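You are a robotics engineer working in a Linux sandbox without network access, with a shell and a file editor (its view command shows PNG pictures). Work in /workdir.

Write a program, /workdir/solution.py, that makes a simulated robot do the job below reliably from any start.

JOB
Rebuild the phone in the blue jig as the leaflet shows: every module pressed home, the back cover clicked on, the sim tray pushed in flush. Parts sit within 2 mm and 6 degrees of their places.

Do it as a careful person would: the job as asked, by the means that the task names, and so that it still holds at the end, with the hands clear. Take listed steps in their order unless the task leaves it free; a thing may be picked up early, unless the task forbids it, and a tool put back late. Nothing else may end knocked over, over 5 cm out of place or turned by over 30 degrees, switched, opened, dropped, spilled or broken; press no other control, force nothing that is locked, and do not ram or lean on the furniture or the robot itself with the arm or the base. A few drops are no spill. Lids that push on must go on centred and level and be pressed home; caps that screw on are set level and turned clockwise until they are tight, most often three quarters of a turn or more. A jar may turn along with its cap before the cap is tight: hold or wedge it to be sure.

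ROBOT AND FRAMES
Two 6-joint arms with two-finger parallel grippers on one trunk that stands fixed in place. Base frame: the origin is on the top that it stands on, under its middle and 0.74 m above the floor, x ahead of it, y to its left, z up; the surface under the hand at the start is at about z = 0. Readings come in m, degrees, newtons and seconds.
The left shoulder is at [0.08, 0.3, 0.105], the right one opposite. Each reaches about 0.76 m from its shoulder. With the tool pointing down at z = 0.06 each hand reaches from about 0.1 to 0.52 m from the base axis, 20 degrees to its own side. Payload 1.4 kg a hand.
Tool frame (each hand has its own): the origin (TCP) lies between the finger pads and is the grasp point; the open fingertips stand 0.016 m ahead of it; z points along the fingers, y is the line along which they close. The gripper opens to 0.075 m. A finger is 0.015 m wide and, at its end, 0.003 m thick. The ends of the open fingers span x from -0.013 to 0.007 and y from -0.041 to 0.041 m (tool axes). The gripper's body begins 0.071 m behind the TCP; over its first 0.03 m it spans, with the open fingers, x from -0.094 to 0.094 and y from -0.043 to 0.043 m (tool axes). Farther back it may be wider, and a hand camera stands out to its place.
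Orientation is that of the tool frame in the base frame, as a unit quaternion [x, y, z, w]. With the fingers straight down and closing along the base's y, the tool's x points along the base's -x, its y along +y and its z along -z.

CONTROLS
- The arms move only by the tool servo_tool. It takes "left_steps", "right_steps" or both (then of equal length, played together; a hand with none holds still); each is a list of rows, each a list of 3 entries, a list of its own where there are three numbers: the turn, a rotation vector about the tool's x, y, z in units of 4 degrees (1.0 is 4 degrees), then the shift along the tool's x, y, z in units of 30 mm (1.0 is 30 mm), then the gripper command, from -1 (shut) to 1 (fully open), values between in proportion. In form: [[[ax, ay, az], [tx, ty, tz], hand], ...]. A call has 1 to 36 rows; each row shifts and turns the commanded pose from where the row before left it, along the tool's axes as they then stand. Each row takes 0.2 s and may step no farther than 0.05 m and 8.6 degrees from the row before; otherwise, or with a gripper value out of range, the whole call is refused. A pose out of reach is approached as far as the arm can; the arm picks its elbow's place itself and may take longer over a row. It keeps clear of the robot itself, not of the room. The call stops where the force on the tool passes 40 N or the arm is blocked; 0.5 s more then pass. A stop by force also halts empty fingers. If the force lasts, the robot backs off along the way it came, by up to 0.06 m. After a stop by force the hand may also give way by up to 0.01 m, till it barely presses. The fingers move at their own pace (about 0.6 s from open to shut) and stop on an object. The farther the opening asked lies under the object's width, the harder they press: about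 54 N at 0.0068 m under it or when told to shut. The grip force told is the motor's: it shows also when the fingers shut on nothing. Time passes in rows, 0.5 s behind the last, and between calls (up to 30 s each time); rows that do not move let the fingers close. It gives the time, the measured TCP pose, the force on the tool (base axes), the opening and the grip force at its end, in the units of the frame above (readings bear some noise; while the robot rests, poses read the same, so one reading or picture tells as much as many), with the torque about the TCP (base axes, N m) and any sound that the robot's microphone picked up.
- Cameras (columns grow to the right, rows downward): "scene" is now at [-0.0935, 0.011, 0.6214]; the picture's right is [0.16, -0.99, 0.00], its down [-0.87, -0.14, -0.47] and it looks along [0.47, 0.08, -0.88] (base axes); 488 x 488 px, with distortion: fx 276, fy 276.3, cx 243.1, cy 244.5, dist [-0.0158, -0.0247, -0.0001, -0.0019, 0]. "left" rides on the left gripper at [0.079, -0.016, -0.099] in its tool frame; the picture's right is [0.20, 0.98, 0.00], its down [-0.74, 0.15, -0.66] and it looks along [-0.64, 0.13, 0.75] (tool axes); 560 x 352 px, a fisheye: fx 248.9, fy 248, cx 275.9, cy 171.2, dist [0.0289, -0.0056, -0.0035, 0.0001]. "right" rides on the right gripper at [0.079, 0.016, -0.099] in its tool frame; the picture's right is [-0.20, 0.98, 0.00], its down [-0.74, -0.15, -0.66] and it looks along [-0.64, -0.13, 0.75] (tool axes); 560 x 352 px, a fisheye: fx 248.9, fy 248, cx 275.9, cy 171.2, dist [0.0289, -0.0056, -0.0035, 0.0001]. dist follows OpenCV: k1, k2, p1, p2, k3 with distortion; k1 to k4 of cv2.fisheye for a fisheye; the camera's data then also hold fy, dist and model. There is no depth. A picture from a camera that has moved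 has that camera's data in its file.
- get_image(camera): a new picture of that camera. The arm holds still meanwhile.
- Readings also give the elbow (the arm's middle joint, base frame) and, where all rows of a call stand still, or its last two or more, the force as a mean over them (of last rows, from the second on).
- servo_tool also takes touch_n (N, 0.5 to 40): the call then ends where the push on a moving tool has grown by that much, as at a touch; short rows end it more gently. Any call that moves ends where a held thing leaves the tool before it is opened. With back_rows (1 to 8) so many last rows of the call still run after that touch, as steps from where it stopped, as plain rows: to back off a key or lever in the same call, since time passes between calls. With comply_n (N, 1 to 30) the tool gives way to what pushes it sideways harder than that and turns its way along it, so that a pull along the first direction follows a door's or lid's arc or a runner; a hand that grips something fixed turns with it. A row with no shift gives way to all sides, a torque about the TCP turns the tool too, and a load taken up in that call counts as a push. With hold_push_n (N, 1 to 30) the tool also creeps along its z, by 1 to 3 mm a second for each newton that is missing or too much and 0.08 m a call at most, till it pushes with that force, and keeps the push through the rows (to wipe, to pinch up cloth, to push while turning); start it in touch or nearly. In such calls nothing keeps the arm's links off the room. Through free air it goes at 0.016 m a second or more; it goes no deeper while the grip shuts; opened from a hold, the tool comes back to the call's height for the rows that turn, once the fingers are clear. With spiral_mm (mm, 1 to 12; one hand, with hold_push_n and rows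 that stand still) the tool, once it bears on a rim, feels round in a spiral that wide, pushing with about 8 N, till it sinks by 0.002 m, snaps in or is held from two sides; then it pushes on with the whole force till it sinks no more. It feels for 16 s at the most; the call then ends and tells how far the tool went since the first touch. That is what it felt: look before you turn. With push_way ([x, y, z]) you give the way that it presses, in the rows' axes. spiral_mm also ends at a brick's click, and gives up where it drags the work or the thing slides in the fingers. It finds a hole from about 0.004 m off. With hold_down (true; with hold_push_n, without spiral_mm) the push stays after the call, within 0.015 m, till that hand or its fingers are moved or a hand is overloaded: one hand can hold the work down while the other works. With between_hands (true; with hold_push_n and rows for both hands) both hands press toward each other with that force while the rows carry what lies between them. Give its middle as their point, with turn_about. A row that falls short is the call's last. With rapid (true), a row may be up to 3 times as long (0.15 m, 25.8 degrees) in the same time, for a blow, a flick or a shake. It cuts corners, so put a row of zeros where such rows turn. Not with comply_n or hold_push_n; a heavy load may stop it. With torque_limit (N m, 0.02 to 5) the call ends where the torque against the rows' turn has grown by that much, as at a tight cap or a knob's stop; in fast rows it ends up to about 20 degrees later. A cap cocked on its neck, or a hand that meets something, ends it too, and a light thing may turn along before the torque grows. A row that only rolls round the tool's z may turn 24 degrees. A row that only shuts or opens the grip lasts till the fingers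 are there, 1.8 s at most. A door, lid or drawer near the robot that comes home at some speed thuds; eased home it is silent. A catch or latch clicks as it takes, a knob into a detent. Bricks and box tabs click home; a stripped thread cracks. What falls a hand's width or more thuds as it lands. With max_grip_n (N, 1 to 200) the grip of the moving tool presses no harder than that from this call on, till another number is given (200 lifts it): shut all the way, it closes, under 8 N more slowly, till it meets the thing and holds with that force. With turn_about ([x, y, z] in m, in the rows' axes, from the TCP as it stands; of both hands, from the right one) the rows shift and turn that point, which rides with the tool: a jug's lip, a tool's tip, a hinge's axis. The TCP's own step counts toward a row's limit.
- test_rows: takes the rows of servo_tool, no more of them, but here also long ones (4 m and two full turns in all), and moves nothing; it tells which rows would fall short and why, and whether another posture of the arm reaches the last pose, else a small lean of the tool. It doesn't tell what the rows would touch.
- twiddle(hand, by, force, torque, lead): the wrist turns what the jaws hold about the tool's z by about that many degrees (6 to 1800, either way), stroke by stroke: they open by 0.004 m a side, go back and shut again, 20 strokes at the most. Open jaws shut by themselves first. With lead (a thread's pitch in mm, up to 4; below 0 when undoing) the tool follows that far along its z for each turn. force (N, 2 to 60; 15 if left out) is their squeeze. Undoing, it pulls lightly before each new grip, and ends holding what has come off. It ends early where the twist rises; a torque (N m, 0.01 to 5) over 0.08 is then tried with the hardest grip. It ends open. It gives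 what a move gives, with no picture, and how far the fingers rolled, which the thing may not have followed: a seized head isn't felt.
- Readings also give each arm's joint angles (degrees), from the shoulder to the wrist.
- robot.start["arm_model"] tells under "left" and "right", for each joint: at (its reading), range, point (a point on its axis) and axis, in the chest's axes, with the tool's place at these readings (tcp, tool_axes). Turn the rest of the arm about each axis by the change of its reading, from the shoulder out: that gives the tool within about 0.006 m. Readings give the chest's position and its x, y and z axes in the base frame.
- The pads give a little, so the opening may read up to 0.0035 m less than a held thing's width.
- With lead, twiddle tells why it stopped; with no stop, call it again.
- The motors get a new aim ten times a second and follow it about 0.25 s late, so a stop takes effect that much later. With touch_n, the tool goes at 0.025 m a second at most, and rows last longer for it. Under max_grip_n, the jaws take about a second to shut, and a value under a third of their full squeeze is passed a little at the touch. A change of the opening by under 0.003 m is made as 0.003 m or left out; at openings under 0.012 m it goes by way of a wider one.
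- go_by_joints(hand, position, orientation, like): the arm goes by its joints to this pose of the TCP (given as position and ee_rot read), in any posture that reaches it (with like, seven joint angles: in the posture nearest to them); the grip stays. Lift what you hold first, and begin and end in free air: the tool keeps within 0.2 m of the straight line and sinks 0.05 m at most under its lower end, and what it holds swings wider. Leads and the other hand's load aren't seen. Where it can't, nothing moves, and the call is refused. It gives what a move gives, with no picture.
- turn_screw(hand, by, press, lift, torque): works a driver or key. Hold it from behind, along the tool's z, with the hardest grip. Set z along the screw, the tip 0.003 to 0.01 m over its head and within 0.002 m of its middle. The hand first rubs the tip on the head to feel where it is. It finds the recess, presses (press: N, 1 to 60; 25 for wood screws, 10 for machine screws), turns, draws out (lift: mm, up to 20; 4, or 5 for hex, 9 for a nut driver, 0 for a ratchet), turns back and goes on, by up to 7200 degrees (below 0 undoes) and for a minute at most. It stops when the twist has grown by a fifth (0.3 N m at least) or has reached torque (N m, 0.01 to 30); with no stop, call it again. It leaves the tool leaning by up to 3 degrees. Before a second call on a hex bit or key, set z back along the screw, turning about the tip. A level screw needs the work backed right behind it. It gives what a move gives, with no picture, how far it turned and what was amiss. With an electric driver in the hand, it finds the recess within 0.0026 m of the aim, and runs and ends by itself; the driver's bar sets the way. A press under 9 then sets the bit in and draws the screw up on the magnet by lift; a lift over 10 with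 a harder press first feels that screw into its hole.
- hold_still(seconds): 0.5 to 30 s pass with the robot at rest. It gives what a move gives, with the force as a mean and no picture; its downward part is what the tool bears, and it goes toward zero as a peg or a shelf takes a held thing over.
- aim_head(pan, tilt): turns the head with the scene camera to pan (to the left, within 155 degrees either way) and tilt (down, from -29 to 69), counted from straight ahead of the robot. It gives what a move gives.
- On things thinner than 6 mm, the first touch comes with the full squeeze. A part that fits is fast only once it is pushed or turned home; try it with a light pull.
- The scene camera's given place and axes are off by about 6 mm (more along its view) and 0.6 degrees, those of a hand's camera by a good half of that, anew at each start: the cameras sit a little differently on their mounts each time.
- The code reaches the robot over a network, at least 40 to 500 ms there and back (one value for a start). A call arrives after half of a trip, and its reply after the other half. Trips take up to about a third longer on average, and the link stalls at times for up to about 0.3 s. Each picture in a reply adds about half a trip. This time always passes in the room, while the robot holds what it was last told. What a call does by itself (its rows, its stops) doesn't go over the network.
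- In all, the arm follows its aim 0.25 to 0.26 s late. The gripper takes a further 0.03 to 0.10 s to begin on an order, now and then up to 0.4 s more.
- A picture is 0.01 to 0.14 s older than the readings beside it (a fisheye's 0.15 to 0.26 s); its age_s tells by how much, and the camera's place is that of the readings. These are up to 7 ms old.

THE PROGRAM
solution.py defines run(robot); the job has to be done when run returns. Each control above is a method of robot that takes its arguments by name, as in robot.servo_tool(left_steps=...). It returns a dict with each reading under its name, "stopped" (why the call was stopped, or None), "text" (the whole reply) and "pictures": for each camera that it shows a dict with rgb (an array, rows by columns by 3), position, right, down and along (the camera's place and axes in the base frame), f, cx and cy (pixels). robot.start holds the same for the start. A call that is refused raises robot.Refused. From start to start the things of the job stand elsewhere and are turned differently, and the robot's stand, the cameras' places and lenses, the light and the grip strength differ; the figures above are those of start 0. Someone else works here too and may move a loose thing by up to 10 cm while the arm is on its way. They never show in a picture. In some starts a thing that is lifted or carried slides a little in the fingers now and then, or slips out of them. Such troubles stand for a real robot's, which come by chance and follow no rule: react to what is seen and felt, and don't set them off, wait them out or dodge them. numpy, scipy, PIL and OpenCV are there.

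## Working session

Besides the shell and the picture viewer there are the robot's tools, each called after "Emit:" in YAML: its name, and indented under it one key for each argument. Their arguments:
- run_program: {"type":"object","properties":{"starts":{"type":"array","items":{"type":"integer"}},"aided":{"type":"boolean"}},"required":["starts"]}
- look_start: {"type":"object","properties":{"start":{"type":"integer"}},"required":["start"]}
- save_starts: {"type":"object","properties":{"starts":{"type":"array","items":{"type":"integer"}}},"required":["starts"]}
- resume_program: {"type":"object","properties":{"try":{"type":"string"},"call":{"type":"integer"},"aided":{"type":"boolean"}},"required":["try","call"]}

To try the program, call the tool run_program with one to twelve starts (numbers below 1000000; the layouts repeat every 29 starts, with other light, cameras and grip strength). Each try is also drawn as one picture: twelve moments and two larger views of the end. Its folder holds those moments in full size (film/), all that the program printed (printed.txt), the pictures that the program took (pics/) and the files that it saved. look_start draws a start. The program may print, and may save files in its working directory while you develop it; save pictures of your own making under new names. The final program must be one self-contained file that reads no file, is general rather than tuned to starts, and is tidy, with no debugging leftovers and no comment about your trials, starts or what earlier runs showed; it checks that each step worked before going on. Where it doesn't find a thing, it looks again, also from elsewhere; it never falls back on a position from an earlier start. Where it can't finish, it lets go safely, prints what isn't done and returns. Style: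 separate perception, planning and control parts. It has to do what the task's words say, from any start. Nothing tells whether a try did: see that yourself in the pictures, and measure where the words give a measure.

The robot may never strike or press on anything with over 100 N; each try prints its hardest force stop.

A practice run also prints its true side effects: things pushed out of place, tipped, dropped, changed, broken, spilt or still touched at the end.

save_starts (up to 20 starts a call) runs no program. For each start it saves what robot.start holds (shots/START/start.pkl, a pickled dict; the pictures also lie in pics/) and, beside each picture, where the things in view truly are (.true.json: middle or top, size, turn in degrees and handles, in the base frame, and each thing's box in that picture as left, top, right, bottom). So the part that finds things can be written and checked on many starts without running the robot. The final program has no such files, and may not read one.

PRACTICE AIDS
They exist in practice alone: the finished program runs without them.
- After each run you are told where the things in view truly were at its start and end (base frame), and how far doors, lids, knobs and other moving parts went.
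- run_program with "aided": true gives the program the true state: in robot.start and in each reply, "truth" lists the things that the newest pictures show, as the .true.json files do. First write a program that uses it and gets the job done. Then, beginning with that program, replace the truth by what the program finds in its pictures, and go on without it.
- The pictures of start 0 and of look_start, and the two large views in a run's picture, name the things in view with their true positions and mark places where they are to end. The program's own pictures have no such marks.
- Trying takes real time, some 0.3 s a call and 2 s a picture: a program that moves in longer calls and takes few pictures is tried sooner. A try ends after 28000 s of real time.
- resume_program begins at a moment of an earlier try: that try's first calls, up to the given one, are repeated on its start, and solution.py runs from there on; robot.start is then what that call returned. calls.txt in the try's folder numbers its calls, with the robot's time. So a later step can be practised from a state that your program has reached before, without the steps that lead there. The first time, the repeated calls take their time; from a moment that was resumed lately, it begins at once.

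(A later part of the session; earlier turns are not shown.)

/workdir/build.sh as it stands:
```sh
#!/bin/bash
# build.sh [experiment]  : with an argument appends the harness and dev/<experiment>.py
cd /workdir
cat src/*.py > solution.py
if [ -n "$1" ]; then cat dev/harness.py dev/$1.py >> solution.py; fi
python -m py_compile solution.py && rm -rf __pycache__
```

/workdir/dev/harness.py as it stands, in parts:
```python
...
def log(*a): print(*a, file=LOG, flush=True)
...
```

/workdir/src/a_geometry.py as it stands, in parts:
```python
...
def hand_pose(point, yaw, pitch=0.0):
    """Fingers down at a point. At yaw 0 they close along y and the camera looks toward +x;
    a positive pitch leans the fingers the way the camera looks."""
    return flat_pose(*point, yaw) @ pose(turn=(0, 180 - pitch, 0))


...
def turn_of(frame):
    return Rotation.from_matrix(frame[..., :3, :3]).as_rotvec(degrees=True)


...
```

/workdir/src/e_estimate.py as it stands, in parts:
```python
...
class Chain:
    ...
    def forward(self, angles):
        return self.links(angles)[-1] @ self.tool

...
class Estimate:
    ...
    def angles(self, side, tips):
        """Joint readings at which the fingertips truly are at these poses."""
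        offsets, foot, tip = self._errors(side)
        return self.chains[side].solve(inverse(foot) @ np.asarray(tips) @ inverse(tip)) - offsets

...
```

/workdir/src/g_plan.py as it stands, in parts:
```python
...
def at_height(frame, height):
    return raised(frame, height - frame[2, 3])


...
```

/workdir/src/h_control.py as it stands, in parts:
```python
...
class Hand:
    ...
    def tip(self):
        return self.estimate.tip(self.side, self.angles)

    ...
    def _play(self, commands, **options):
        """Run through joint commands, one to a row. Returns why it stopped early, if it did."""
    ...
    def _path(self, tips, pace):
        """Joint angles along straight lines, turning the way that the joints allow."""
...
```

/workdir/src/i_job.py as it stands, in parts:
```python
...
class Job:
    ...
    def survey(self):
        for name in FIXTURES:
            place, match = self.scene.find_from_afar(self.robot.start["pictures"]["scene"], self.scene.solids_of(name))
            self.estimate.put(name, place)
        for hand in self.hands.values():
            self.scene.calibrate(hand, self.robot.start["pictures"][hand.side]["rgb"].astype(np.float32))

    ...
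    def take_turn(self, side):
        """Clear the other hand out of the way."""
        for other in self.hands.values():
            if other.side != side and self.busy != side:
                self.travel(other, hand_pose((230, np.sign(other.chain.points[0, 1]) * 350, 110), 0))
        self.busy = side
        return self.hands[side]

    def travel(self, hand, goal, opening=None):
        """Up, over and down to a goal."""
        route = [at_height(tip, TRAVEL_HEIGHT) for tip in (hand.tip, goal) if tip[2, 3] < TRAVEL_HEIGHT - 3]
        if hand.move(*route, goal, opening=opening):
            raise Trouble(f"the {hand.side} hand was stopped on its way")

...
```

View /workdir/runs/011_start2/film.png

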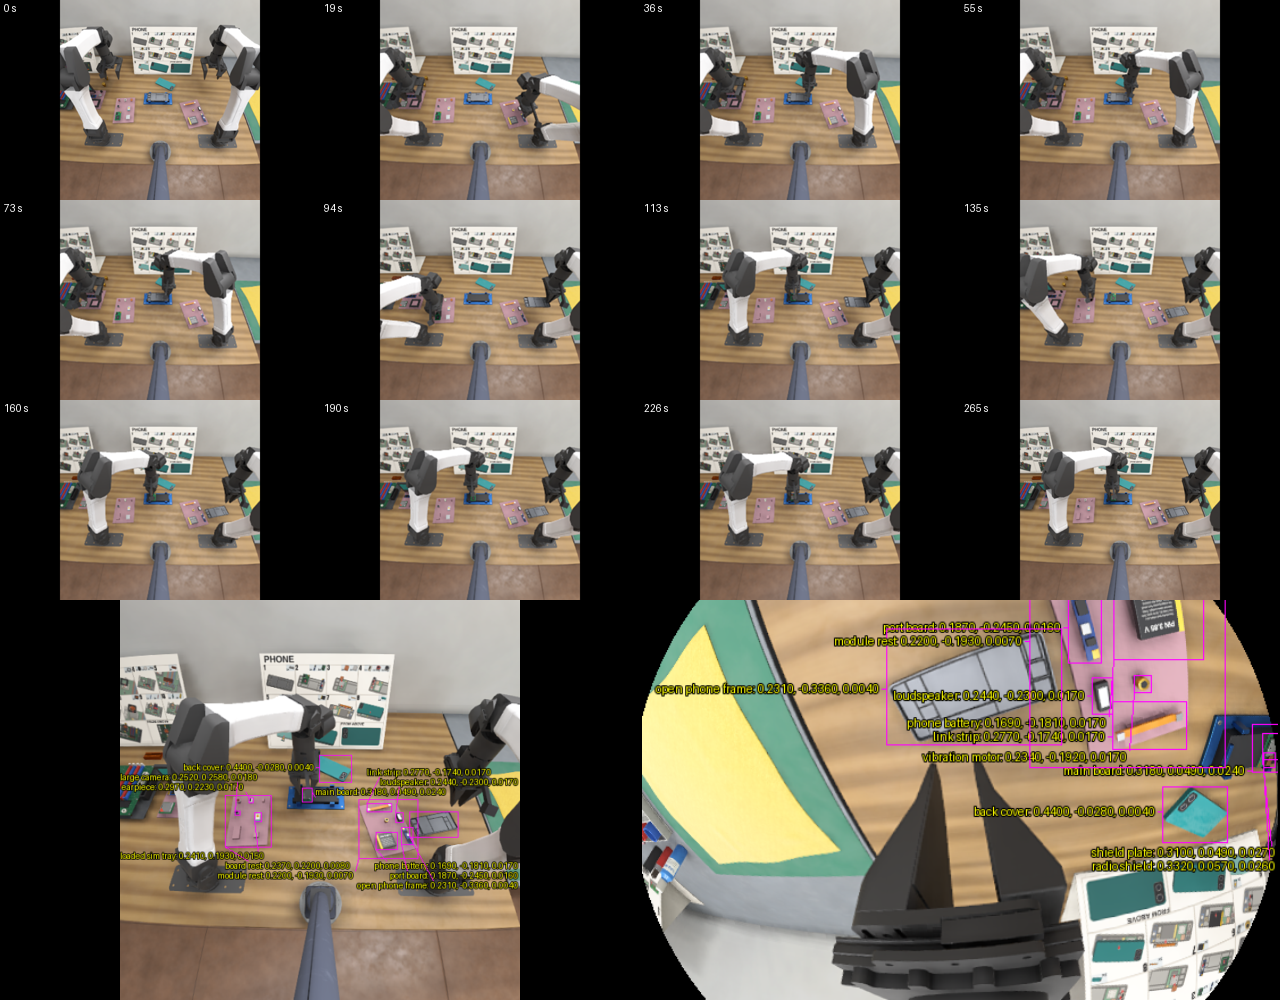

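```bash
cd /workdir && cut -c1-230 runs/011_start2/log.txt | grep -v picture | head -75
```

```text
== survey
== fit_in port board
== pick port board right yaw 0 cost 0.4
   #1 servo left rows 7  t=5.8 F=[0.9, -0.6, 0.8] op=74.9 gf=0.0   
   #2 servo right rows 9  t=8.3 F=[0.4, -0.8, 1.9] op=19.2 gf=0.0   
L1 module rest m0.89 s1.3 jump [ 2.1  -7.7  -0.79] tip [-50.04 -48.28  49.5 ] | port board m0.95 px1230 rel [ 0.12  0.09 -0.    0.    0.   -0.01]
   #4 servo right rows 2  t=10.2 F=[0.2, 0.3, 0.3] op=19.2 gf=0.0   
L2 module rest m0.91 s1.3 jump [ 0.15  0.43 -0.05] tip [-45.98 -42.27  25.78] | port board m0.89 px1724 rel [ 0.08  0.03 -0.    0.01  0.01 -0.04]
   #6 servo right rows 4  t=11.8 F=[0.3, 0.1, 1.4] op=19.2 gf=0.1  ["right hand out of reach, approached as far as the arm can: row 2 (row 2: the arm would meet the robot's body; short by 0.004 m and 0.0 degrees)"] 
L3 module rest m0.91 s0.9 jump [ 0.2   0.09 -0.03] tip [-46.   -42.3   25.74] | port board m0.89 px1726 rel [ 0.1   0.05 -0.    0.01  0.01 -0.08]
   #8 servo right rows 4  t=13.2 F=[0.3, 0.1, -0.4] op=19.2 gf=0.0  ["right hand out of reach, approached as far as the arm can: row 1 (row 1: the arm would meet the robot's body; short by 0.005 m and 0.0 degrees)"] 
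L4 module rest m0.91 s0.9 jump [-0.18  0.11  0.04] tip [-46.04 -42.32  25.69] | port board m0.86 px1718 rel [ 0.04  0.04 -0.01  0.02  0.01 -0.02]
   #10 servo right rows 4  t=14.6 F=[-0.2, -0.3, 1.0] op=19.2 gf=0.0  ["right hand out of reach, approached as far as the arm can: row 1 (row 1: the arm would meet the robot's body; short by 0.005 m and 0.0 degrees)"] 
L5 module rest m0.91 s0.7 jump [-0.07  0.07 -0.02] tip [-46.08 -42.32  25.67] | port board m0.88 px1717 rel [ 0.05  0.04 -0.01  0.02  0.01 -0.01]
   #12 servo right rows 4  t=16.0 F=[-0.4, 0.5, 0.8] op=19.2 gf=0.0  ["right hand out of reach, approached as far as the arm can: row 1 (row 1: the arm would meet the robot's body; short by 0.005 m and 0.0 degrees)"] 
L6 module rest m0.91 s0.7 jump [-0.02  0.12 -0.04] tip [-46.12 -42.32  25.63] | port board m0.87 px1718 rel [ 0.04  0.06 -0.01  0.03  0.02  0.01]
   #14 servo right rows 4 {'max_grip_n': 15} t=18.8 F=[-0.5, 0.2, 0.3] op=0.0 gf=25.2   
L7 module rest m0.89 s2.5 jump [-0.54 -0.13 -0.04] tip [-47.42 -42.52  24.38] | port board m0.90 px1003 rel [ 0.28 -0.07 -0.01  0.03  0.02 -0.16]
   #16 servo right rows 4  t=20.9 F=[0.4, -0.7, -1.1] op=0.0 gf=24.6   
== place  port board right yaw 0 cost 0.4
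   #17 servo right rows 12  t=24.0 F=[-0.3, -0.3, 0.4] op=0.0 gf=24.6   
L8 jig m0.88 s2.0 jump [-4.25 -0.36 -0.23] tip [ -9.36 -58.25  44.38] | port board m0.67 px1009 rel [-6.74 -1.41  8.76 -0.39 -0.77  0.64] tip-in-part [-2.51  0.25 10.34]
   #19 servo right rows 2  t=26.1 F=[-1.4, -0.6, -0.3] op=0.0 gf=24.4   
L9 jig m0.88 s2.6 jump [ 0.07  1.3  -0.54] tip [ -2.93 -56.28  44.5 ] | port board m0.91 px995 rel [-0.78  0.09  8.64 -3.43 -2.36 -1.75] tip-in-part [-1.69  0.08 10.44]
   #21 servo right rows 2  t=27.8 F=[0.8, 0.7, 0.0] op=0.0 gf=24.5   
   #22 servo right rows 2  t=28.9 F=[3.1, 3.0, 1.8] op=0.0 gf=24.0   
   #23 servo right rows 2  t=29.9 F=[-1.1, -0.6, -0.2] op=0.0 gf=24.6   
   #24 servo right rows 2  t=31.0 F=[-0.1, 0.4, 0.4] op=0.0 gf=25.1   
   #25 servo right rows 2  t=32.1 F=[2.5, 1.8, -1.2] op=0.0 gf=24.9   
   #26 servo right rows 2  t=33.2 F=[1.1, 1.5, -0.6] op=0.0 gf=24.6   
L10 jig m0.88 s0.8 jump [ 0.24 -0.3  -0.2 ] tip [ -1.34 -57.38  44.16] | port board m0.88 px972 rel [ 0.14 -0.91  8.35 -2.25  1.15 -1.66] tip-in-part [-1.69  0.17 10.38]
   #28 servo right rows 2  t=34.9 F=[0.5, 2.0, 0.0] op=0.0 gf=24.6   
   #29 servo right rows 2  t=36.0 F=[0.1, 0.9, -0.7] op=0.0 gf=24.4   
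   #30 servo right rows 2  t=37.1 F=[-0.2, 0.6, -0.9] op=0.0 gf=24.5   
   #31 servo right rows 2  t=38.2 F=[0.3, -0.3, 0.9] op=0.0 gf=24.4   
   #32 servo right rows 2  t=39.3 F=[-0.5, -1.4, -0.2] op=0.0 gf=24.5   
L11 jig m0.88 s0.9 jump [ 0.09 -0.31  0.2 ] tip [ -1.91 -57.46  43.51] | port board m0.91 px968 rel [-0.72 -0.76  7.79 -2.22 -0.9  -0.95] tip-in-part [-1.05 -0.02 10.37]
   #34 servo right rows 2  t=40.9 F=[3.2, 2.6, 0.6] op=0.0 gf=24.4   
   #35 servo right rows 2  t=42.0 F=[-0.3, -0.2, -0.5] op=0.0 gf=24.2   
   #36 servo right rows 2  t=43.1 F=[-1.8, -0.3, -0.2] op=0.0 gf=24.9   
   #37 servo right rows 2  t=44.2 F=[-1.3, -0.2, 0.2] op=0.0 gf=24.7   
   #38 servo right rows 2  t=45.3 F=[-1.4, -1.1, 0.7] op=0.0 gf=25.0   
L12 jig m0.89 s0.3 jump [-0.04  0.02 -0.05] tip [ -1.19 -57.3   43.15] | port board m0.94 px980 rel [-0.53 -0.5   7.37 -3.15 -1.29 -0.59] tip-in-part [-0.43 -0.28 10.39]
   #40 servo right rows 2  t=47.0 F=[-0.2, -0.1, -2.3] op=0.0 gf=24.1   
   #41 servo right rows 2  t=48.0 F=[-6.2, -3.0, -1.3] op=0.0 gf=24.6   
   #42 servo right rows 2  t=49.1 F=[-0.4, -0.6, -0.5] op=0.0 gf=24.8   
   #43 servo right rows 2  t=50.2 F=[0.1, 0.0, 0.0] op=0.0 gf=24.6   
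   #44 servo right rows 2  t=51.3 F=[-3.6, -2.5, -0.8] op=0.0 gf=24.2   
   #45 servo right rows 2  t=52.4 F=[0.9, 1.2, -0.5] op=0.0 gf=24.7   
L13 jig m0.89 s0.7 jump [-0.08 -0.12 -0.36] tip [ -0.79 -56.92  42.76] | port board m0.64 px989 rel [-0.43  1.11  6.89 -0.64  1.21  0.98] tip-in-part [-0.58 -1.04 10.41]
   #47 servo right rows 7  t=55.1 F=[-2.2, -2.2, -1.2] op=0.0 gf=24.3   
L14 jig m0.89 s1.9 jump [ 0.36 -0.89  0.08] tip [ -0.29 -58.36  31.13] | port board m0.00 px0 rel [ 0.27 -0.27 -4.62 -0.14 -0.01 -0.17] tip-in-part [-0.58 -1.04 10.41]
   #49 servo right rows 1  t=56.7 F=[2.2, 1.7, 0.5] op=15.1 gf=0.1   
   #50 servo right rows 3  t=58.0 F=[-0.1, 1.0, -0.8] op=15.1 gf=0.1   
L15 jig m0.88 s1.7 jump [-0.59  0.24 -0.06] tip [  0.86 -56.73  44.88] | port board m0.91 px940 rel [ 1.09 -0.21 -0.4  -0.62  2.98 -1.03]
== press  port board right yaw 0 cost 0.4
   #52 servo right rows 3  t=59.8 F=[-1.3, -1.3, -0.4] op=0.0 gf=0.2   
   #53 servo right rows 2  t=60.9 F=[-3.6, -4.3, -1.1] op=0.0 gf=0.0   
   #54 servo right rows 2  t=62.0 F=[-1.1, -0.7, -0.3] op=0.0 gf=0.0   
   #55 servo right rows 2  t=63.1 F=[0.0, -1.1, -0.9] op=0.0 gf=0.1   
L16 jig m0.87 s1.3 jump [-0.34  0.22  0.18] tip [ -0.55 -56.26  33.42]
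   #57 servo right rows 2  t=64.8 F=[0.2, 0.2, -0.4] op=0.0 gf=0.1   
L17 jig m0.87 s0.5 jump [ 0.01 -0.01 -0.1 ] tip [  0.27 -57.24  33.32]
   #59 servo right rows 17 {'touch_n': 6} t=67.3 F=[-3.2, -1.2, -1.6] op=0.0 gf=0.1 stopped in row 6 (right hand): the force on the tool changed by as much as was asked; the commanded pose now lies on the row's line, as far along 
L18 jig m0.87 s1.3 jump [ 0.11  0.08 -0.12] tip [ -1.38 -58.77  25.39]
   #61 servo right rows 17 {'touch_n': 6} t=69.2 F=[-1.8, -0.9, 0.2] op=0.0 gf=0.1 stopped in row 2 (right hand): the force on the tool changed by as much as was asked; the commanded pose now lies on the row's line, as far along a
L19 jig m0.87 s1.5 jump [-0.07 -0.19 -0.35] tip [ -1.59 -59.56  26.01]
   #63 servo right rows 17 {'touch_n': 6} t=71.3 F=[-0.3, 0.4, 0.3] op=0.0 gf=0.0 stopped in row 4 (right hand): the force on the tool changed by as much as was asked; the commanded pose now lies on the row's line, as far along as
L20 jig m0.87 s1.5 jump [-0.21 -0.35 -0.09] tip [ -1.34 -59.97  26.26]
   #65 servo right rows 17 {'touch_n': 6} t=73.0 F=[-1.1, 0.5, -0.6] op=0.0 gf=0.1 stopped in row 2 (right hand): the force on the tool changed by as much as was asked; the commanded pose now lies on the row's line, as far along a
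L21 jig m0.87 s1.1 jump [-0.27  0.03  0.09] tip [ -1.53 -60.04  27.58]
   #67 servo right rows 17 {'touch_n': 6} t=75.1 F=[2.0, 0.7, -0.2] op=0.0 gf=0.1 stopped in row 4 (right hand): the force on the tool changed by as much as was asked; the commanded pose now lies on the row's line, as far along as
L22 jig m0.87 s1.5 jump [-0.23 -0.17  0.02] tip [ -1.57 -59.89  25.53]
   #69 servo right rows 3  t=76.9 F=[-0.1, -0.4, -1.2] op=6.0 gf=0.1   
L23 jig m0.59 s-1.0 jump [0. 0. 0.] tip [ -3.32 -61.33  36.65] | port board m0.76 px427 rel [-0.12 -1.2   0.04  0.62  1.85 -1.58]
```

```bash
cd /workdir
cat > dev/exp5.py <<'EOF'
def main(robot):
    job = Job(robot); job.survey(); E = job.estimate; rng = np.random.default_rng(1)
    for side, P in (('right', (325, -30, 60)), ('left', (240, 215, 60))):
        h = job.take_turn(side); job.travel(h, hand_pose(P, 0), 20)
        ch = h.chain; Q = lambda d: E.angles(side, hand_pose(np.add(P, d), 0))
        err = lambda d: h.tip[:3, 3] - P - d
        def test(name, make, n=10):
            es = []
            for i in range(n):
                d = rng.normal(size=3) * 1.0
                h._play(list(make(h.angles + h.slack, Q(d), d))); es.append(err(d))
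            es = np.array(es); log('RES', side, name, 'mean', es.mean(0), 'std', es.std(0))
        test('step', lambda c, q, d: [q, q])
        test('step+wait', lambda c, q, d: [q] * 6)
        test('ramp6', lambda c, q, d: list(np.linspace(c, q, 7)[1:]) + [q])
        A = np.array([.5, .7, .6, .5, .35, .35])
        test('dither', lambda c, q, d: [q + A * k for k in (1, -.8, .64, -.5, .38, -.27, .18, -.1, 0, 0)])
        test('dither2', lambda c, q, d: [q + A * k for k in (1, 1, -.7, -.7, .45, .45, -.25, -.25, .1, 0, 0)])
        test('from above 4', lambda c, q, d: [Q(d + (0, 0, z)) for z in (4, 4, 3, 2, 1, 0, 0)])
        V = np.array([1, 1, 1, -1, .5, .5])
        test('joint approach', lambda c, q, d: [q - V * k for k in (1, 1, .75, .5, .25, 0, 0)])
        test('joint approach slow', lambda c, q, d: [q - V * k for k in (1, 1, .8, .6, .45, .3, .2, .1, .05, 0, 0)])
    h = job.hands['right']; job.take_turn('right')
    for yaw in (0, 180, 90):
        g = hand_pose((187, -245, 13), yaw); path = h._path([at_height(g, 52), g], 200); tools = h.chain.forward(path)
        rows = [[(turn_of(s) / 4).tolist(), (s[:3, 3] / 30).tolist(), 0] for s in np.linalg.inv(tools[:-1]) @ tools[1:]]
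        r = robot.r.test_rows(right_steps=rows[:36]); log(len(rows), r.keys(), r['text'])
    r = robot.r.test_rows(right_steps=[[[0, 0, 20], [1, 1, 0], 0], [[0, 0, -50], [0, 0, 0], 0]]); log(r['text'])
EOF
./build.sh exp5
```

```text
(no output)
```

Emit:
run_program:
  starts: [2]
  aided: true

```text
start 2: the program ran to its end; ended at 372 s after 169 calls; force stops 0; side effects: none; picture: runs/012_start2/film.png
truly, at the start (base frame, m): earpiece middle [0.297, 0.223, 0.017], turned -86.0 degrees; vibration motor middle [0.234, -0.192, 0.017], turned -76.0 degrees; phone battery middle [0.169, -0.181, 0.017], turned -76.0 degrees; loaded sim tray middle [0.241, 0.193, 0.015], turned -86.0 degrees; main board middle [0.19, 0.247, 0.016], turned -86.0 degrees; shield plate middle [0.184, 0.189, 0.015], turned -86.0 degrees; radio shield middle [0.299, 0.185, 0.015], turned -86.0 degrees; large camera middle [0.252, 0.258, 0.018], turned -86.0 degrees; small camera middle [0.294, 0.261, 0.018], turned -86.0 degrees; port board middle [0.187, -0.245, 0.016], turned -76.0 degrees; loudspeaker middle [0.244, -0.23, 0.017], turned -76.0 degrees; link strip middle [0.277, -0.174, 0.017], turned -76.0 degrees; back cover middle [0.44, -0.028, 0.004], turned 59.0 degrees; thumb nut middle [0.418, 0.39, 0.015], turned 90.0 degrees; beeper middle [0.362, 0.394, 0.014], turned -90.0 degrees; coin battery middle [0.332, 0.394, 0.016], turned -90.0 degrees
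truly, at the end (base frame, m): earpiece middle [0.297, 0.223, 0.017], turned -86.0 degrees; vibration motor middle [0.234, -0.192, 0.017], turned -76.0 degrees; phone battery middle [0.169, -0.181, 0.017], turned -76.0 degrees; loaded sim tray middle [0.241, 0.193, 0.015], turned -86.0 degrees; main board middle [0.19, 0.247, 0.016], turned -86.0 degrees; shield plate middle [0.184, 0.189, 0.015], turned -86.0 degrees; radio shield middle [0.299, 0.185, 0.015], turned -86.0 degrees; large camera middle [0.252, 0.258, 0.018], turned -86.0 degrees; small camera middle [0.294, 0.261, 0.018], turned -86.0 degrees; port board middle [0.187, -0.245, 0.016], turned -76.0 degrees; loudspeaker middle [0.244, -0.23, 0.017], turned -76.0 degrees; link strip middle [0.277, -0.174, 0.017], turned -76.0 degrees; back cover middle [0.44, -0.028, 0.004], turned 59.0 degrees; socket clamp middle [0.272, 0.408, 0.016], turned -90.0 degrees; coin battery middle [0.332, 0.394, 0.016], turned -90.0 degrees; chip rest middle [0.308, 0.44, 0.01], turned -90.0 degrees
```

```bash
cd /workdir && grep -v "^   #" runs/012_start2/log.txt | cut -c1-420; grep -c "reach" runs/012_start2/log.txt
```

```text
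RES right step mean [-0.9   0.81 -1.33] std [0.48 0.5  0.95]
RES right step+wait mean [-0.3   0.34 -0.69] std [0.67 0.66 1.25]
RES right ramp6 mean [ 0.25 -0.09  0.58] std [0.77 0.64 0.69]
RES right dither mean [0.5  0.32 0.41] std [0.31 0.4  0.58]
RES right dither2 mean [ 0.16  0.52 -0.06] std [0.42 0.32 0.48]
RES right from above 4 mean [0.46 0.32 0.22] std [0.45 0.74 1.15]
RES right joint approach mean [1.22 0.24 2.91] std [0.34 0.32 0.67]
RES right joint approach slow mean [2.42 0.32 3.64] std [0.88 0.54 0.73]
RES left step mean [-0.61 -0.59  0.28] std [0.68 0.73 0.73]
RES left step+wait mean [-0.64 -0.31  0.44] std [0.7  0.33 0.41]
RES left ramp6 mean [-0.31  0.25  0.54] std [0.76 0.66 0.41]
RES left dither mean [-0.48  0.19  0.57] std [0.55 0.34 0.31]
RES left dither2 mean [-1.18  0.14  0.3 ] std [0.37 0.17 0.48]
RES left from above 4 mean [-0.33  0.61  1.39] std [0.31 0.62 0.38]
RES left joint approach mean [-0.1   0.93  1.57] std [0.31 0.29 0.37]
RES left joint approach slow mean [1.14 0.65 1.4 ] std [0.76 0.31 0.31]
2 dict_keys(['stopped', 'text', 'every row is in reach', 'truth', 'pictures']) every row is in reach
27 dict_keys(['stopped', 'text', 'right hand would fall short', 'truth', 'pictures']) right hand would fall short: row 23, 24, 25, 26, 27 (row 23: joint 6 at its end (1 is at the shoulder); short by 0.003 m and 7.0 degrees; no clear posture reaches the last pose from here)
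14 dict_keys(['stopped', 'text', 'every row is in reach', 'truth', 'pictures']) every row is in reach
every row is in reach
4
```

```bash
cd /workdir; ls; ls src dev runs; wc -l src/*.py
```

```text
build.sh
dev
pics
runs
shots
solution.py
src
start0
dev:
calib.py
core.py
cov.py
ex0.py
exp1.py
exp2.py
exp3.py
exp4.py
exp5.py
fing.py
fv.pkl
harness.py
jigm.py
jv.pkl
jv17.pkl
jv2.pkl
jv3.pkl
jv4.pkl
jv5.pkl
jv6.pkl
kin.pkl
kin.py
layouts.pkl
mock.py
partm.out
partm.py
rv.pkl
rv2.pkl
t1.py
t10.py
t11.py
t12.py
t13.py
t14.py
t15.py
t16.py
t17.py
t18.py
t2.py
t20.py
t21.py
t22.py
t23.py
t24.py
t25.py
t26.py
t3.py
t4.py
t5.py
t6.py
t7.py
t8.py
t9.py
view.py

runs:
002_start1
003_start1
004_start1
005_start17
006_start1
007_start1
008_start1
009_start2
010_start2
011_start2
012_start2

src:
a_geometry.py
b_models.py
c_vision.py
d_search.py
e_estimate.py
f_scene.py
g_plan.py
h_control.py
i_job.py
  111 src/a_geometry.py
  143 src/b_models.py
  317 src/c_vision.py
   50 src/d_search.py
  139 src/e_estimate.py
   97 src/f_scene.py
   57 src/g_plan.py
  119 src/h_control.py
  114 src/i_job.py
 1147 total
```

```bash
cd /workdir; cat src/a_geometry.py src/b_models.py
```

```text
from dataclasses import dataclass, field

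import cv2
import numpy as np
import scipy.sparse as sparse
from scipy.optimize import least_squares
from scipy.spatial import ConvexHull
from scipy.spatial.transform import Rotation


# ----------------------------------------------------------------------------
# Geometry. Lengths are in mm, angles in degrees, poses are 4 x 4 matrices.
# ----------------------------------------------------------------------------

def pose(shift=(0, 0, 0), turn=(0, 0, 0)):
    """Pose from a shift and a rotation vector."""
    result = np.eye(4)
    result[:3, :3] = Rotation.from_rotvec(turn, degrees=True).as_matrix()
    result[:3, 3] = shift
    return result


def flat_pose(x, y, z=0.0, yaw=0.0):
    return pose((x, y, z), (0, 0, yaw))


def hand_pose(point, yaw, pitch=0.0):
    """Fingers down at a point. At yaw 0 they close along y and the camera looks toward +x;
    a positive pitch leans the fingers the way the camera looks."""
    return flat_pose(*point, yaw) @ pose(turn=(0, 180 - pitch, 0))


def inverse(frame):
    result = np.eye(4)
    result[:3, :3] = frame[:3, :3].T
    result[:3, 3] = -frame[:3, :3].T @ frame[:3, 3]
    return result


def carry(frame, points):
    return np.asarray(points, float) @ frame[:3, :3].T + frame[:3, 3]


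def turn_of(frame):
    return Rotation.from_matrix(frame[..., :3, :3]).as_rotvec(degrees=True)


def twist_of(frame):
    """Shift and rotation vector of a pose, as six numbers."""
    return np.r_[frame[:3, 3], turn_of(frame)]


def yaw_of(frame):
    return np.degrees(np.arctan2(frame[1, 0] - frame[0, 1], frame[0, 0] + frame[1, 1]))


def wrap(angle, period=360.0):
    return (angle + period / 2) % period - period / 2


class Solid:
    """A convex piece of a model: the hull of some points, in one colour.
    With a `floor` colour it is a hollow in the pieces listed before it."""

    def __init__(self, points, colour, floor=None):
        points = np.asarray(points, float)
        planes = ConvexHull(points).equations
        planes = planes[np.unique(planes.round(5) + 0.0, axis=0, return_index=True)[1]]
        self.points, self.colour, self.floor = points, colour, floor
        self.normals, self.offsets = planes[:, :3], -planes[:, 3]
        low, high = points.min(0), points.max(0)
        steps = [np.linspace(a, b, 2 + int((b - a) / 20)) for a, b in zip(low, high)]
        self.cage = np.stack(np.meshgrid(*steps), -1).reshape(-1, 3)


def prism(outline, z0, z1, colour):
    return Solid([(x, y, z) for x, y in outline for z in (z0, z1)], colour)


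def rounded(size_x, size_y, radius, steps=4):
    """Outline of a rectangle with round corners, counter-clockwise."""
    outline = []
    for quarter, (sx, sy) in enumerate([(1, 1), (-1, 1), (-1, -1), (1, -1)]):
        for angle in np.radians(90 * quarter + np.linspace(0, 90, steps if radius else 1)):
            outline.append((sx * (size_x / 2 - radius) + radius * np.cos(angle),
                            sy * (size_y / 2 - radius) + radius * np.sin(angle)))
    return np.array(outline)


def box(x, y, size_x, size_y, z0, z1, colour, radius=0.0):
    return prism(rounded(size_x, size_y, radius) + (x, y), z0, z1, colour)


def span(x0, x1, y0, y1, z0, z1, colour):
    return box((x0 + x1) / 2, (y0 + y1) / 2, abs(x1 - x0), abs(y1 - y0), z0, z1, colour)


def disc(x, y, diameter, z0, z1, colour):
    angles = np.radians(np.arange(0, 360, 22.5))
    radius = 1.013 * diameter / 2
    return prism(np.c_[x + radius * np.cos(angles), y + radius * np.sin(angles)], z0, z1, colour)


def ring(outer, inner, z0, z1, colour):
    """The wall between two outlines with equally many points."""
    return [prism([outer[i - 1], outer[i], inner[i], inner[i - 1]], z0, z1, colour)
            for i in range(len(outer))]


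def moved(solids, frame):
    return [Solid(carry(frame, solid.points), solid.colour, solid.floor) for solid in solids]


# ----------------------------------------------------------------------------
# Models of the things. Each has its origin in the middle of its underside and,
# once built in, its axes along the jig's: y toward the phone's camera end.
# ----------------------------------------------------------------------------

COLOURS = {
    "table": (185, 150, 100), "finger": (62, 60, 58), "blue": (55, 125, 215), "pad": (62, 62, 62),
    "screw": (205, 205, 205), "case": (165, 165, 165), "deck": (150, 152, 156), "rib": (62, 62, 64),
    "slot": (15, 15, 15), "pink": (200, 155, 170), "post": (170, 130, 140), "green": (40, 125, 70),
    "navy": (70, 95, 170), "chip": (65, 65, 68), "die": (100, 100, 108), "gold": (220, 175, 60),
    "steel": (200, 200, 202), "copper": (215, 125, 65), "white": (225, 225, 215), "black": (55, 55, 55),
    "red": (190, 55, 50), "glass": (50, 52, 65), "yellow": (240, 200, 60), "orange": (230, 140, 40),
    "teal": (65, 165, 160), "print": (130, 130, 130),
}

POST_TOP = 14.0
DECK = 28.0
POCKETS = [  # middle, size and floor
    (-5.5, -12.3, 43.5, 47.9, 25.4), (0, -57.1, 54.2, 12.1, 25.4), (-14, -43.7, 26.3, 12.7, 25.4),
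    (6.4, -43.7, 12.7, 12.7, 25.5), (18.6, 55.1, 14.7, 14.4, 24.6), (1.9, 55.1, 13.4, 13.3, 25.1),
    (-16.6, 55, 18.2, 11.2, 25.2)]


def jig_solids():
    solids = [box(0, 0, 83.5, 180.2, 0, 5.7, "blue"), box(0, 0, 51.9, 144.5, 5.7, 22, "pad")]
    for a in (1, -1):
        solids.append(span(-16, 16, 66.6 * a, 72.2 * a, 5.7, 26.9, "blue"))
        for b in (1, -1):
            solids += [disc(34.2 * a, 82.4 * b, 5.6, 5.7, 7.5, "screw"),
                       span(30.6 * a, 36.1 * a, 44.2 * b, 58.2 * b, 5.7, 26.9, "blue")]
    outer, inner = rounded(56.75, 128.75, 3.75, 3), rounded(55, 127, 2.85, 3)
    solids += [box(0, 0, 60, 132, 22.4, DECK - 0.07, "case", 5.4), prism(inner, 26, DECK, "deck")]
    for x, y, size_x, size_y, _ in POCKETS:
        low, high = rounded(size_x, size_y, 0) + (x, y), rounded(size_x + 2.15, size_y + 2.15, 0) + (x, y)
        solids.append(Solid([(*p, DECK - 0.7) for p in low] + [(*p, DECK + 0.02) for p in high], "rib", "deck"))
    for x, y, size_x, size_y, floor in POCKETS:
        solids.append(Solid(box(x, y, size_x, size_y, floor, DECK - 0.68, "rib").points, "rib", "deck"))
    solids += ring(outer, inner, 25, 30, "rib")
    solids += [box(0, y, 55.2, 1.24, 27, 29.05, "rib") for y in (46.35, 12.2)]
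    return solids + [span(-30.03, -29, 20.7, 37.5, 25.2, 27.15, "slot")]


def finger_solids(opening, margin=0.0):
    """Both fingers in the tip's axes: the tool's, moved to the middle of the fingertips' edge."""
    sections = [(-0.8, -6, 6, -0.14, 2.7), (-27.3, -30.7, 5.7, 0.83, 7.66), (-67.7, -56.7, 6, 3.3, 24.4)]
    corners = [[(x, 0.5065 * opening + y, z + margin) for x in (back - margin, front + margin)
                for y in (inner - margin, outer + margin)] for z, back, front, inner, outer in sections]
    return [Solid(np.array(lower + upper) * (1, side, 1), "finger")
            for side in (1, -1) for lower, upper in zip(corners, corners[1:])]


TIP_IN_TOOL = pose((-0.8, 0, 16.5))
TIP_LENGTH = 12.0
WIDEST = 75.0
PALM = [span(-30, 9, -80, 80, -96, -62, "finger")]


@dataclass(eq=False)
class Part:
    """`grips` are ways to hold it: the axis across which the fingers close, the place of the
    fingertips' middle, and the width there. `post` is its stand's place and size on its rest."""
    name: str
    solids: list
    rest: str
    post: tuple
    seat: tuple
    grips: list

    def __post_init__(self):
        points = np.vstack([solid.points for solid in self.solids])
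        self.size = np.ptp(points, axis=0)


def camera_solids(side, barrel, glass, colour):
    return [box(0, 0, side, side, 0, 5.1, "steel"), disc(0, 0, barrel, 1, 7.8, colour), disc(0, 0, glass, 1, 7.9, "glass")]


PORT_BOARD = Part(
    "port board",
    [box(0, 0, 53.7, 11.5, 0, 1.35, "navy"), box(22.3, 2.2, 7.6, 6.3, 0.5, 2.3, "gold"),
     box(11, 0, 6, 7.9, 0.5, 4.3, "chip"), box(0, -1.5, 8.4, 7.4, 0.5, 4.2, "steel"),
     box(-17.1, 0, 11.9, 7.9, 0.5, 4.3, "chip")],
    "module rest", (-45.1, -42.1, 34.6, 7.6), (0, -57.1, 25.4), [("y", (0, 0, -1.2), 11)])
MAIN_BOARD = Part(
    "main board",
    [box(0, 0, 53.7, 32.1, 0, 1.6, "green"), box(-10, 0, 23, 19, 1, 3.65, "chip"), box(-10, 0, 12.1, 12.2, 1, 3.75, "die"),
     box(15, 8, 13.8, 9.9, 1, 3.55, "chip"), box(22.3, -11.2, 6.6, 6, 1, 1.9, "gold")],
    "board rest", (-45, 30, 37.3, 23), (0, 29.3, DECK), [("y", (0, 0, -1.2), 32)])
RADIO_SHIELD = Part(
    "radio shield",
    [box(0, 0, 16.8, 12.9, 0, 2.8, "copper", 1.5)] + [box(x, 0, 1.1, 1.1, 1, 2.83, "black") for x in (-4, 4)],
    "board rest", (60.1, -40.1, 10.4, 8.2), (15, 37.3, 29.5), [("y", (0, 0, 0), 13), ("x", (0, 0, 0), 17)])
SHIELD_PLATE = Part(
    "shield plate",
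    [box(0, 0, 26.1, 22.1, 0, 3, "steel", 1.5)] +
    [box(x, y, 1.1, 1.1, 1, 3.03, "black") for x in (-8, 0, 8) for y in (-6, 6)],
    "board rest", (-55, -28.2, 17.2, 14.7), (-10, 29.3, 29.5), [("y", (0, 0, 0), 22)])
EARPIECE = Part(
    "earpiece", [box(0, 0, 17.1, 9.9, 0, 6, "white", 0.8), box(0, 0, 12.8, 4.8, 1, 6.05, "chip")],
    "board rest", (60.2, -2.1, 11.4, 7.2), (-16.6, 55, 25.2), [("y", (0, 0, 2.5), 10)])
SMALL_CAMERA = Part(
    "small camera", camera_solids(11.5, 10.1, 5.75, "red"),
    "board rest", (60.2, 36, 7.7, 7.9), (1.9, 55.1, 25.1), [("y", (0, 0, 2), 12), ("x", (0, 0, 2), 12)])
LARGE_CAMERA = Part(
    "large camera", camera_solids(12.5, 10.9, 6.7, "black"),
    "board rest", (18, 36, 8.6, 8.3), (18.6, 55.1, 24.6), [("y", (0, 0, 2), 13), ("x", (0, 0, 2), 13)])
MOTOR = Part(
    "vibration motor", [disc(0, 0, 11.3, 0, 5.7, "gold"), disc(0, 0, 7, 1, 5.8, "chip")],
    "module rest", (14.1, -2, 7.6, 7.5), (6.4, -43.7, 25.5), [("y", (0, 0, 2.5), 11.5), ("x", (0, 0, 2.5), 11.5)])
LOUDSPEAKER = Part(
    "loudspeaker", [box(0, 0, 25.7, 11.9, 0, 6.4, "black", 1), box(0, 0, 18.3, 8.3, 1, 6.5, "steel")],
    "module rest", (14.1, -42.1, 17.8, 7.7), (-14, -43.7, 25.4), [("y", (0, 0, 3), 12)])
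BATTERY = Part(
    "battery", [span(-21.25, 21.25, -23.6, 17.4, 0, 6, "chip"), span(-21.25, 21.25, 17.4, 23.6, 0, 6, "yellow")],
    "module rest", (-46.1, 24.2, 28, 33), (-5.5, -12.3, 25.4), [("x", (0, 0, 3), 42.5), ("y", (0, 0, 3), 47)])
LINK_STRIP = Part(
    "link strip",
    [box(0, 0, 8.4, 76, 0, 2.25, "orange")] + [box(0, y, 7.9, 7.7, 2.25, 4.6, "steel") for y in (-34.2, 34.2)],
    "module rest", (60.3, 4, 5.4, 47.4), (22.3, -18, 29), [("x", (0, 0, -0.5), 8)])
BACK_COVER = Part(
    "back cover",
    [box(0, 0, 59.5, 132, 0, 7.6, "teal", 5.7), box(10.6, 54.7, 33.8, 18.2, 1, 7.7, "black", 4.7),
     disc(18.9, 54.7, 12.1, 1, 7.8, "steel"), disc(2.5, 54.7, 10.8, 1, 7.8, "steel"),
     disc(18.9, 54.7, 9.4, 1, 7.85, "glass"), disc(2.5, 54.7, 8.35, 1, 7.85, "glass")],
    None, None, (0, 0, DECK), [("x", (0, 0, 2.5), 60)])
SIM_TRAY = Part(
    "sim tray",
    [span(-12.6, 15.1, -8.05, 8.05, 0, 1.45, "steel"), span(-15.1, -12.6, -8, 8, 0, 1.75, "teal"),
     span(-8, 7.8, -5.5, 5.5, 0.5, 1.55, "white"), span(-2.8, 6.3, -3.85, 3.85, 0.5, 1.6, "gold")],
    "board rest", (2, -28.2, 19.8, 11.5), (-15, 29.1, 25.4), [("y", (-9, 0, -1), 16)])

LEAFLET_ORDER = [PORT_BOARD, MAIN_BOARD, RADIO_SHIELD, SHIELD_PLATE, EARPIECE, SMALL_CAMERA, LARGE_CAMERA,
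                 MOTOR, LOUDSPEAKER, BATTERY, LINK_STRIP, BACK_COVER, SIM_TRAY]


def rest_solids(name):
    return [box(0, 0, 170, 120, 0, 5.4, "pink")] + [
        box(*part.post, 5.4, POST_TOP, "post") for part in LEAFLET_ORDER if part.rest == name]


FIXTURES = {"jig": jig_solids(), "board rest": rest_solids("board rest"), "module rest": rest_solids("module rest")}
```

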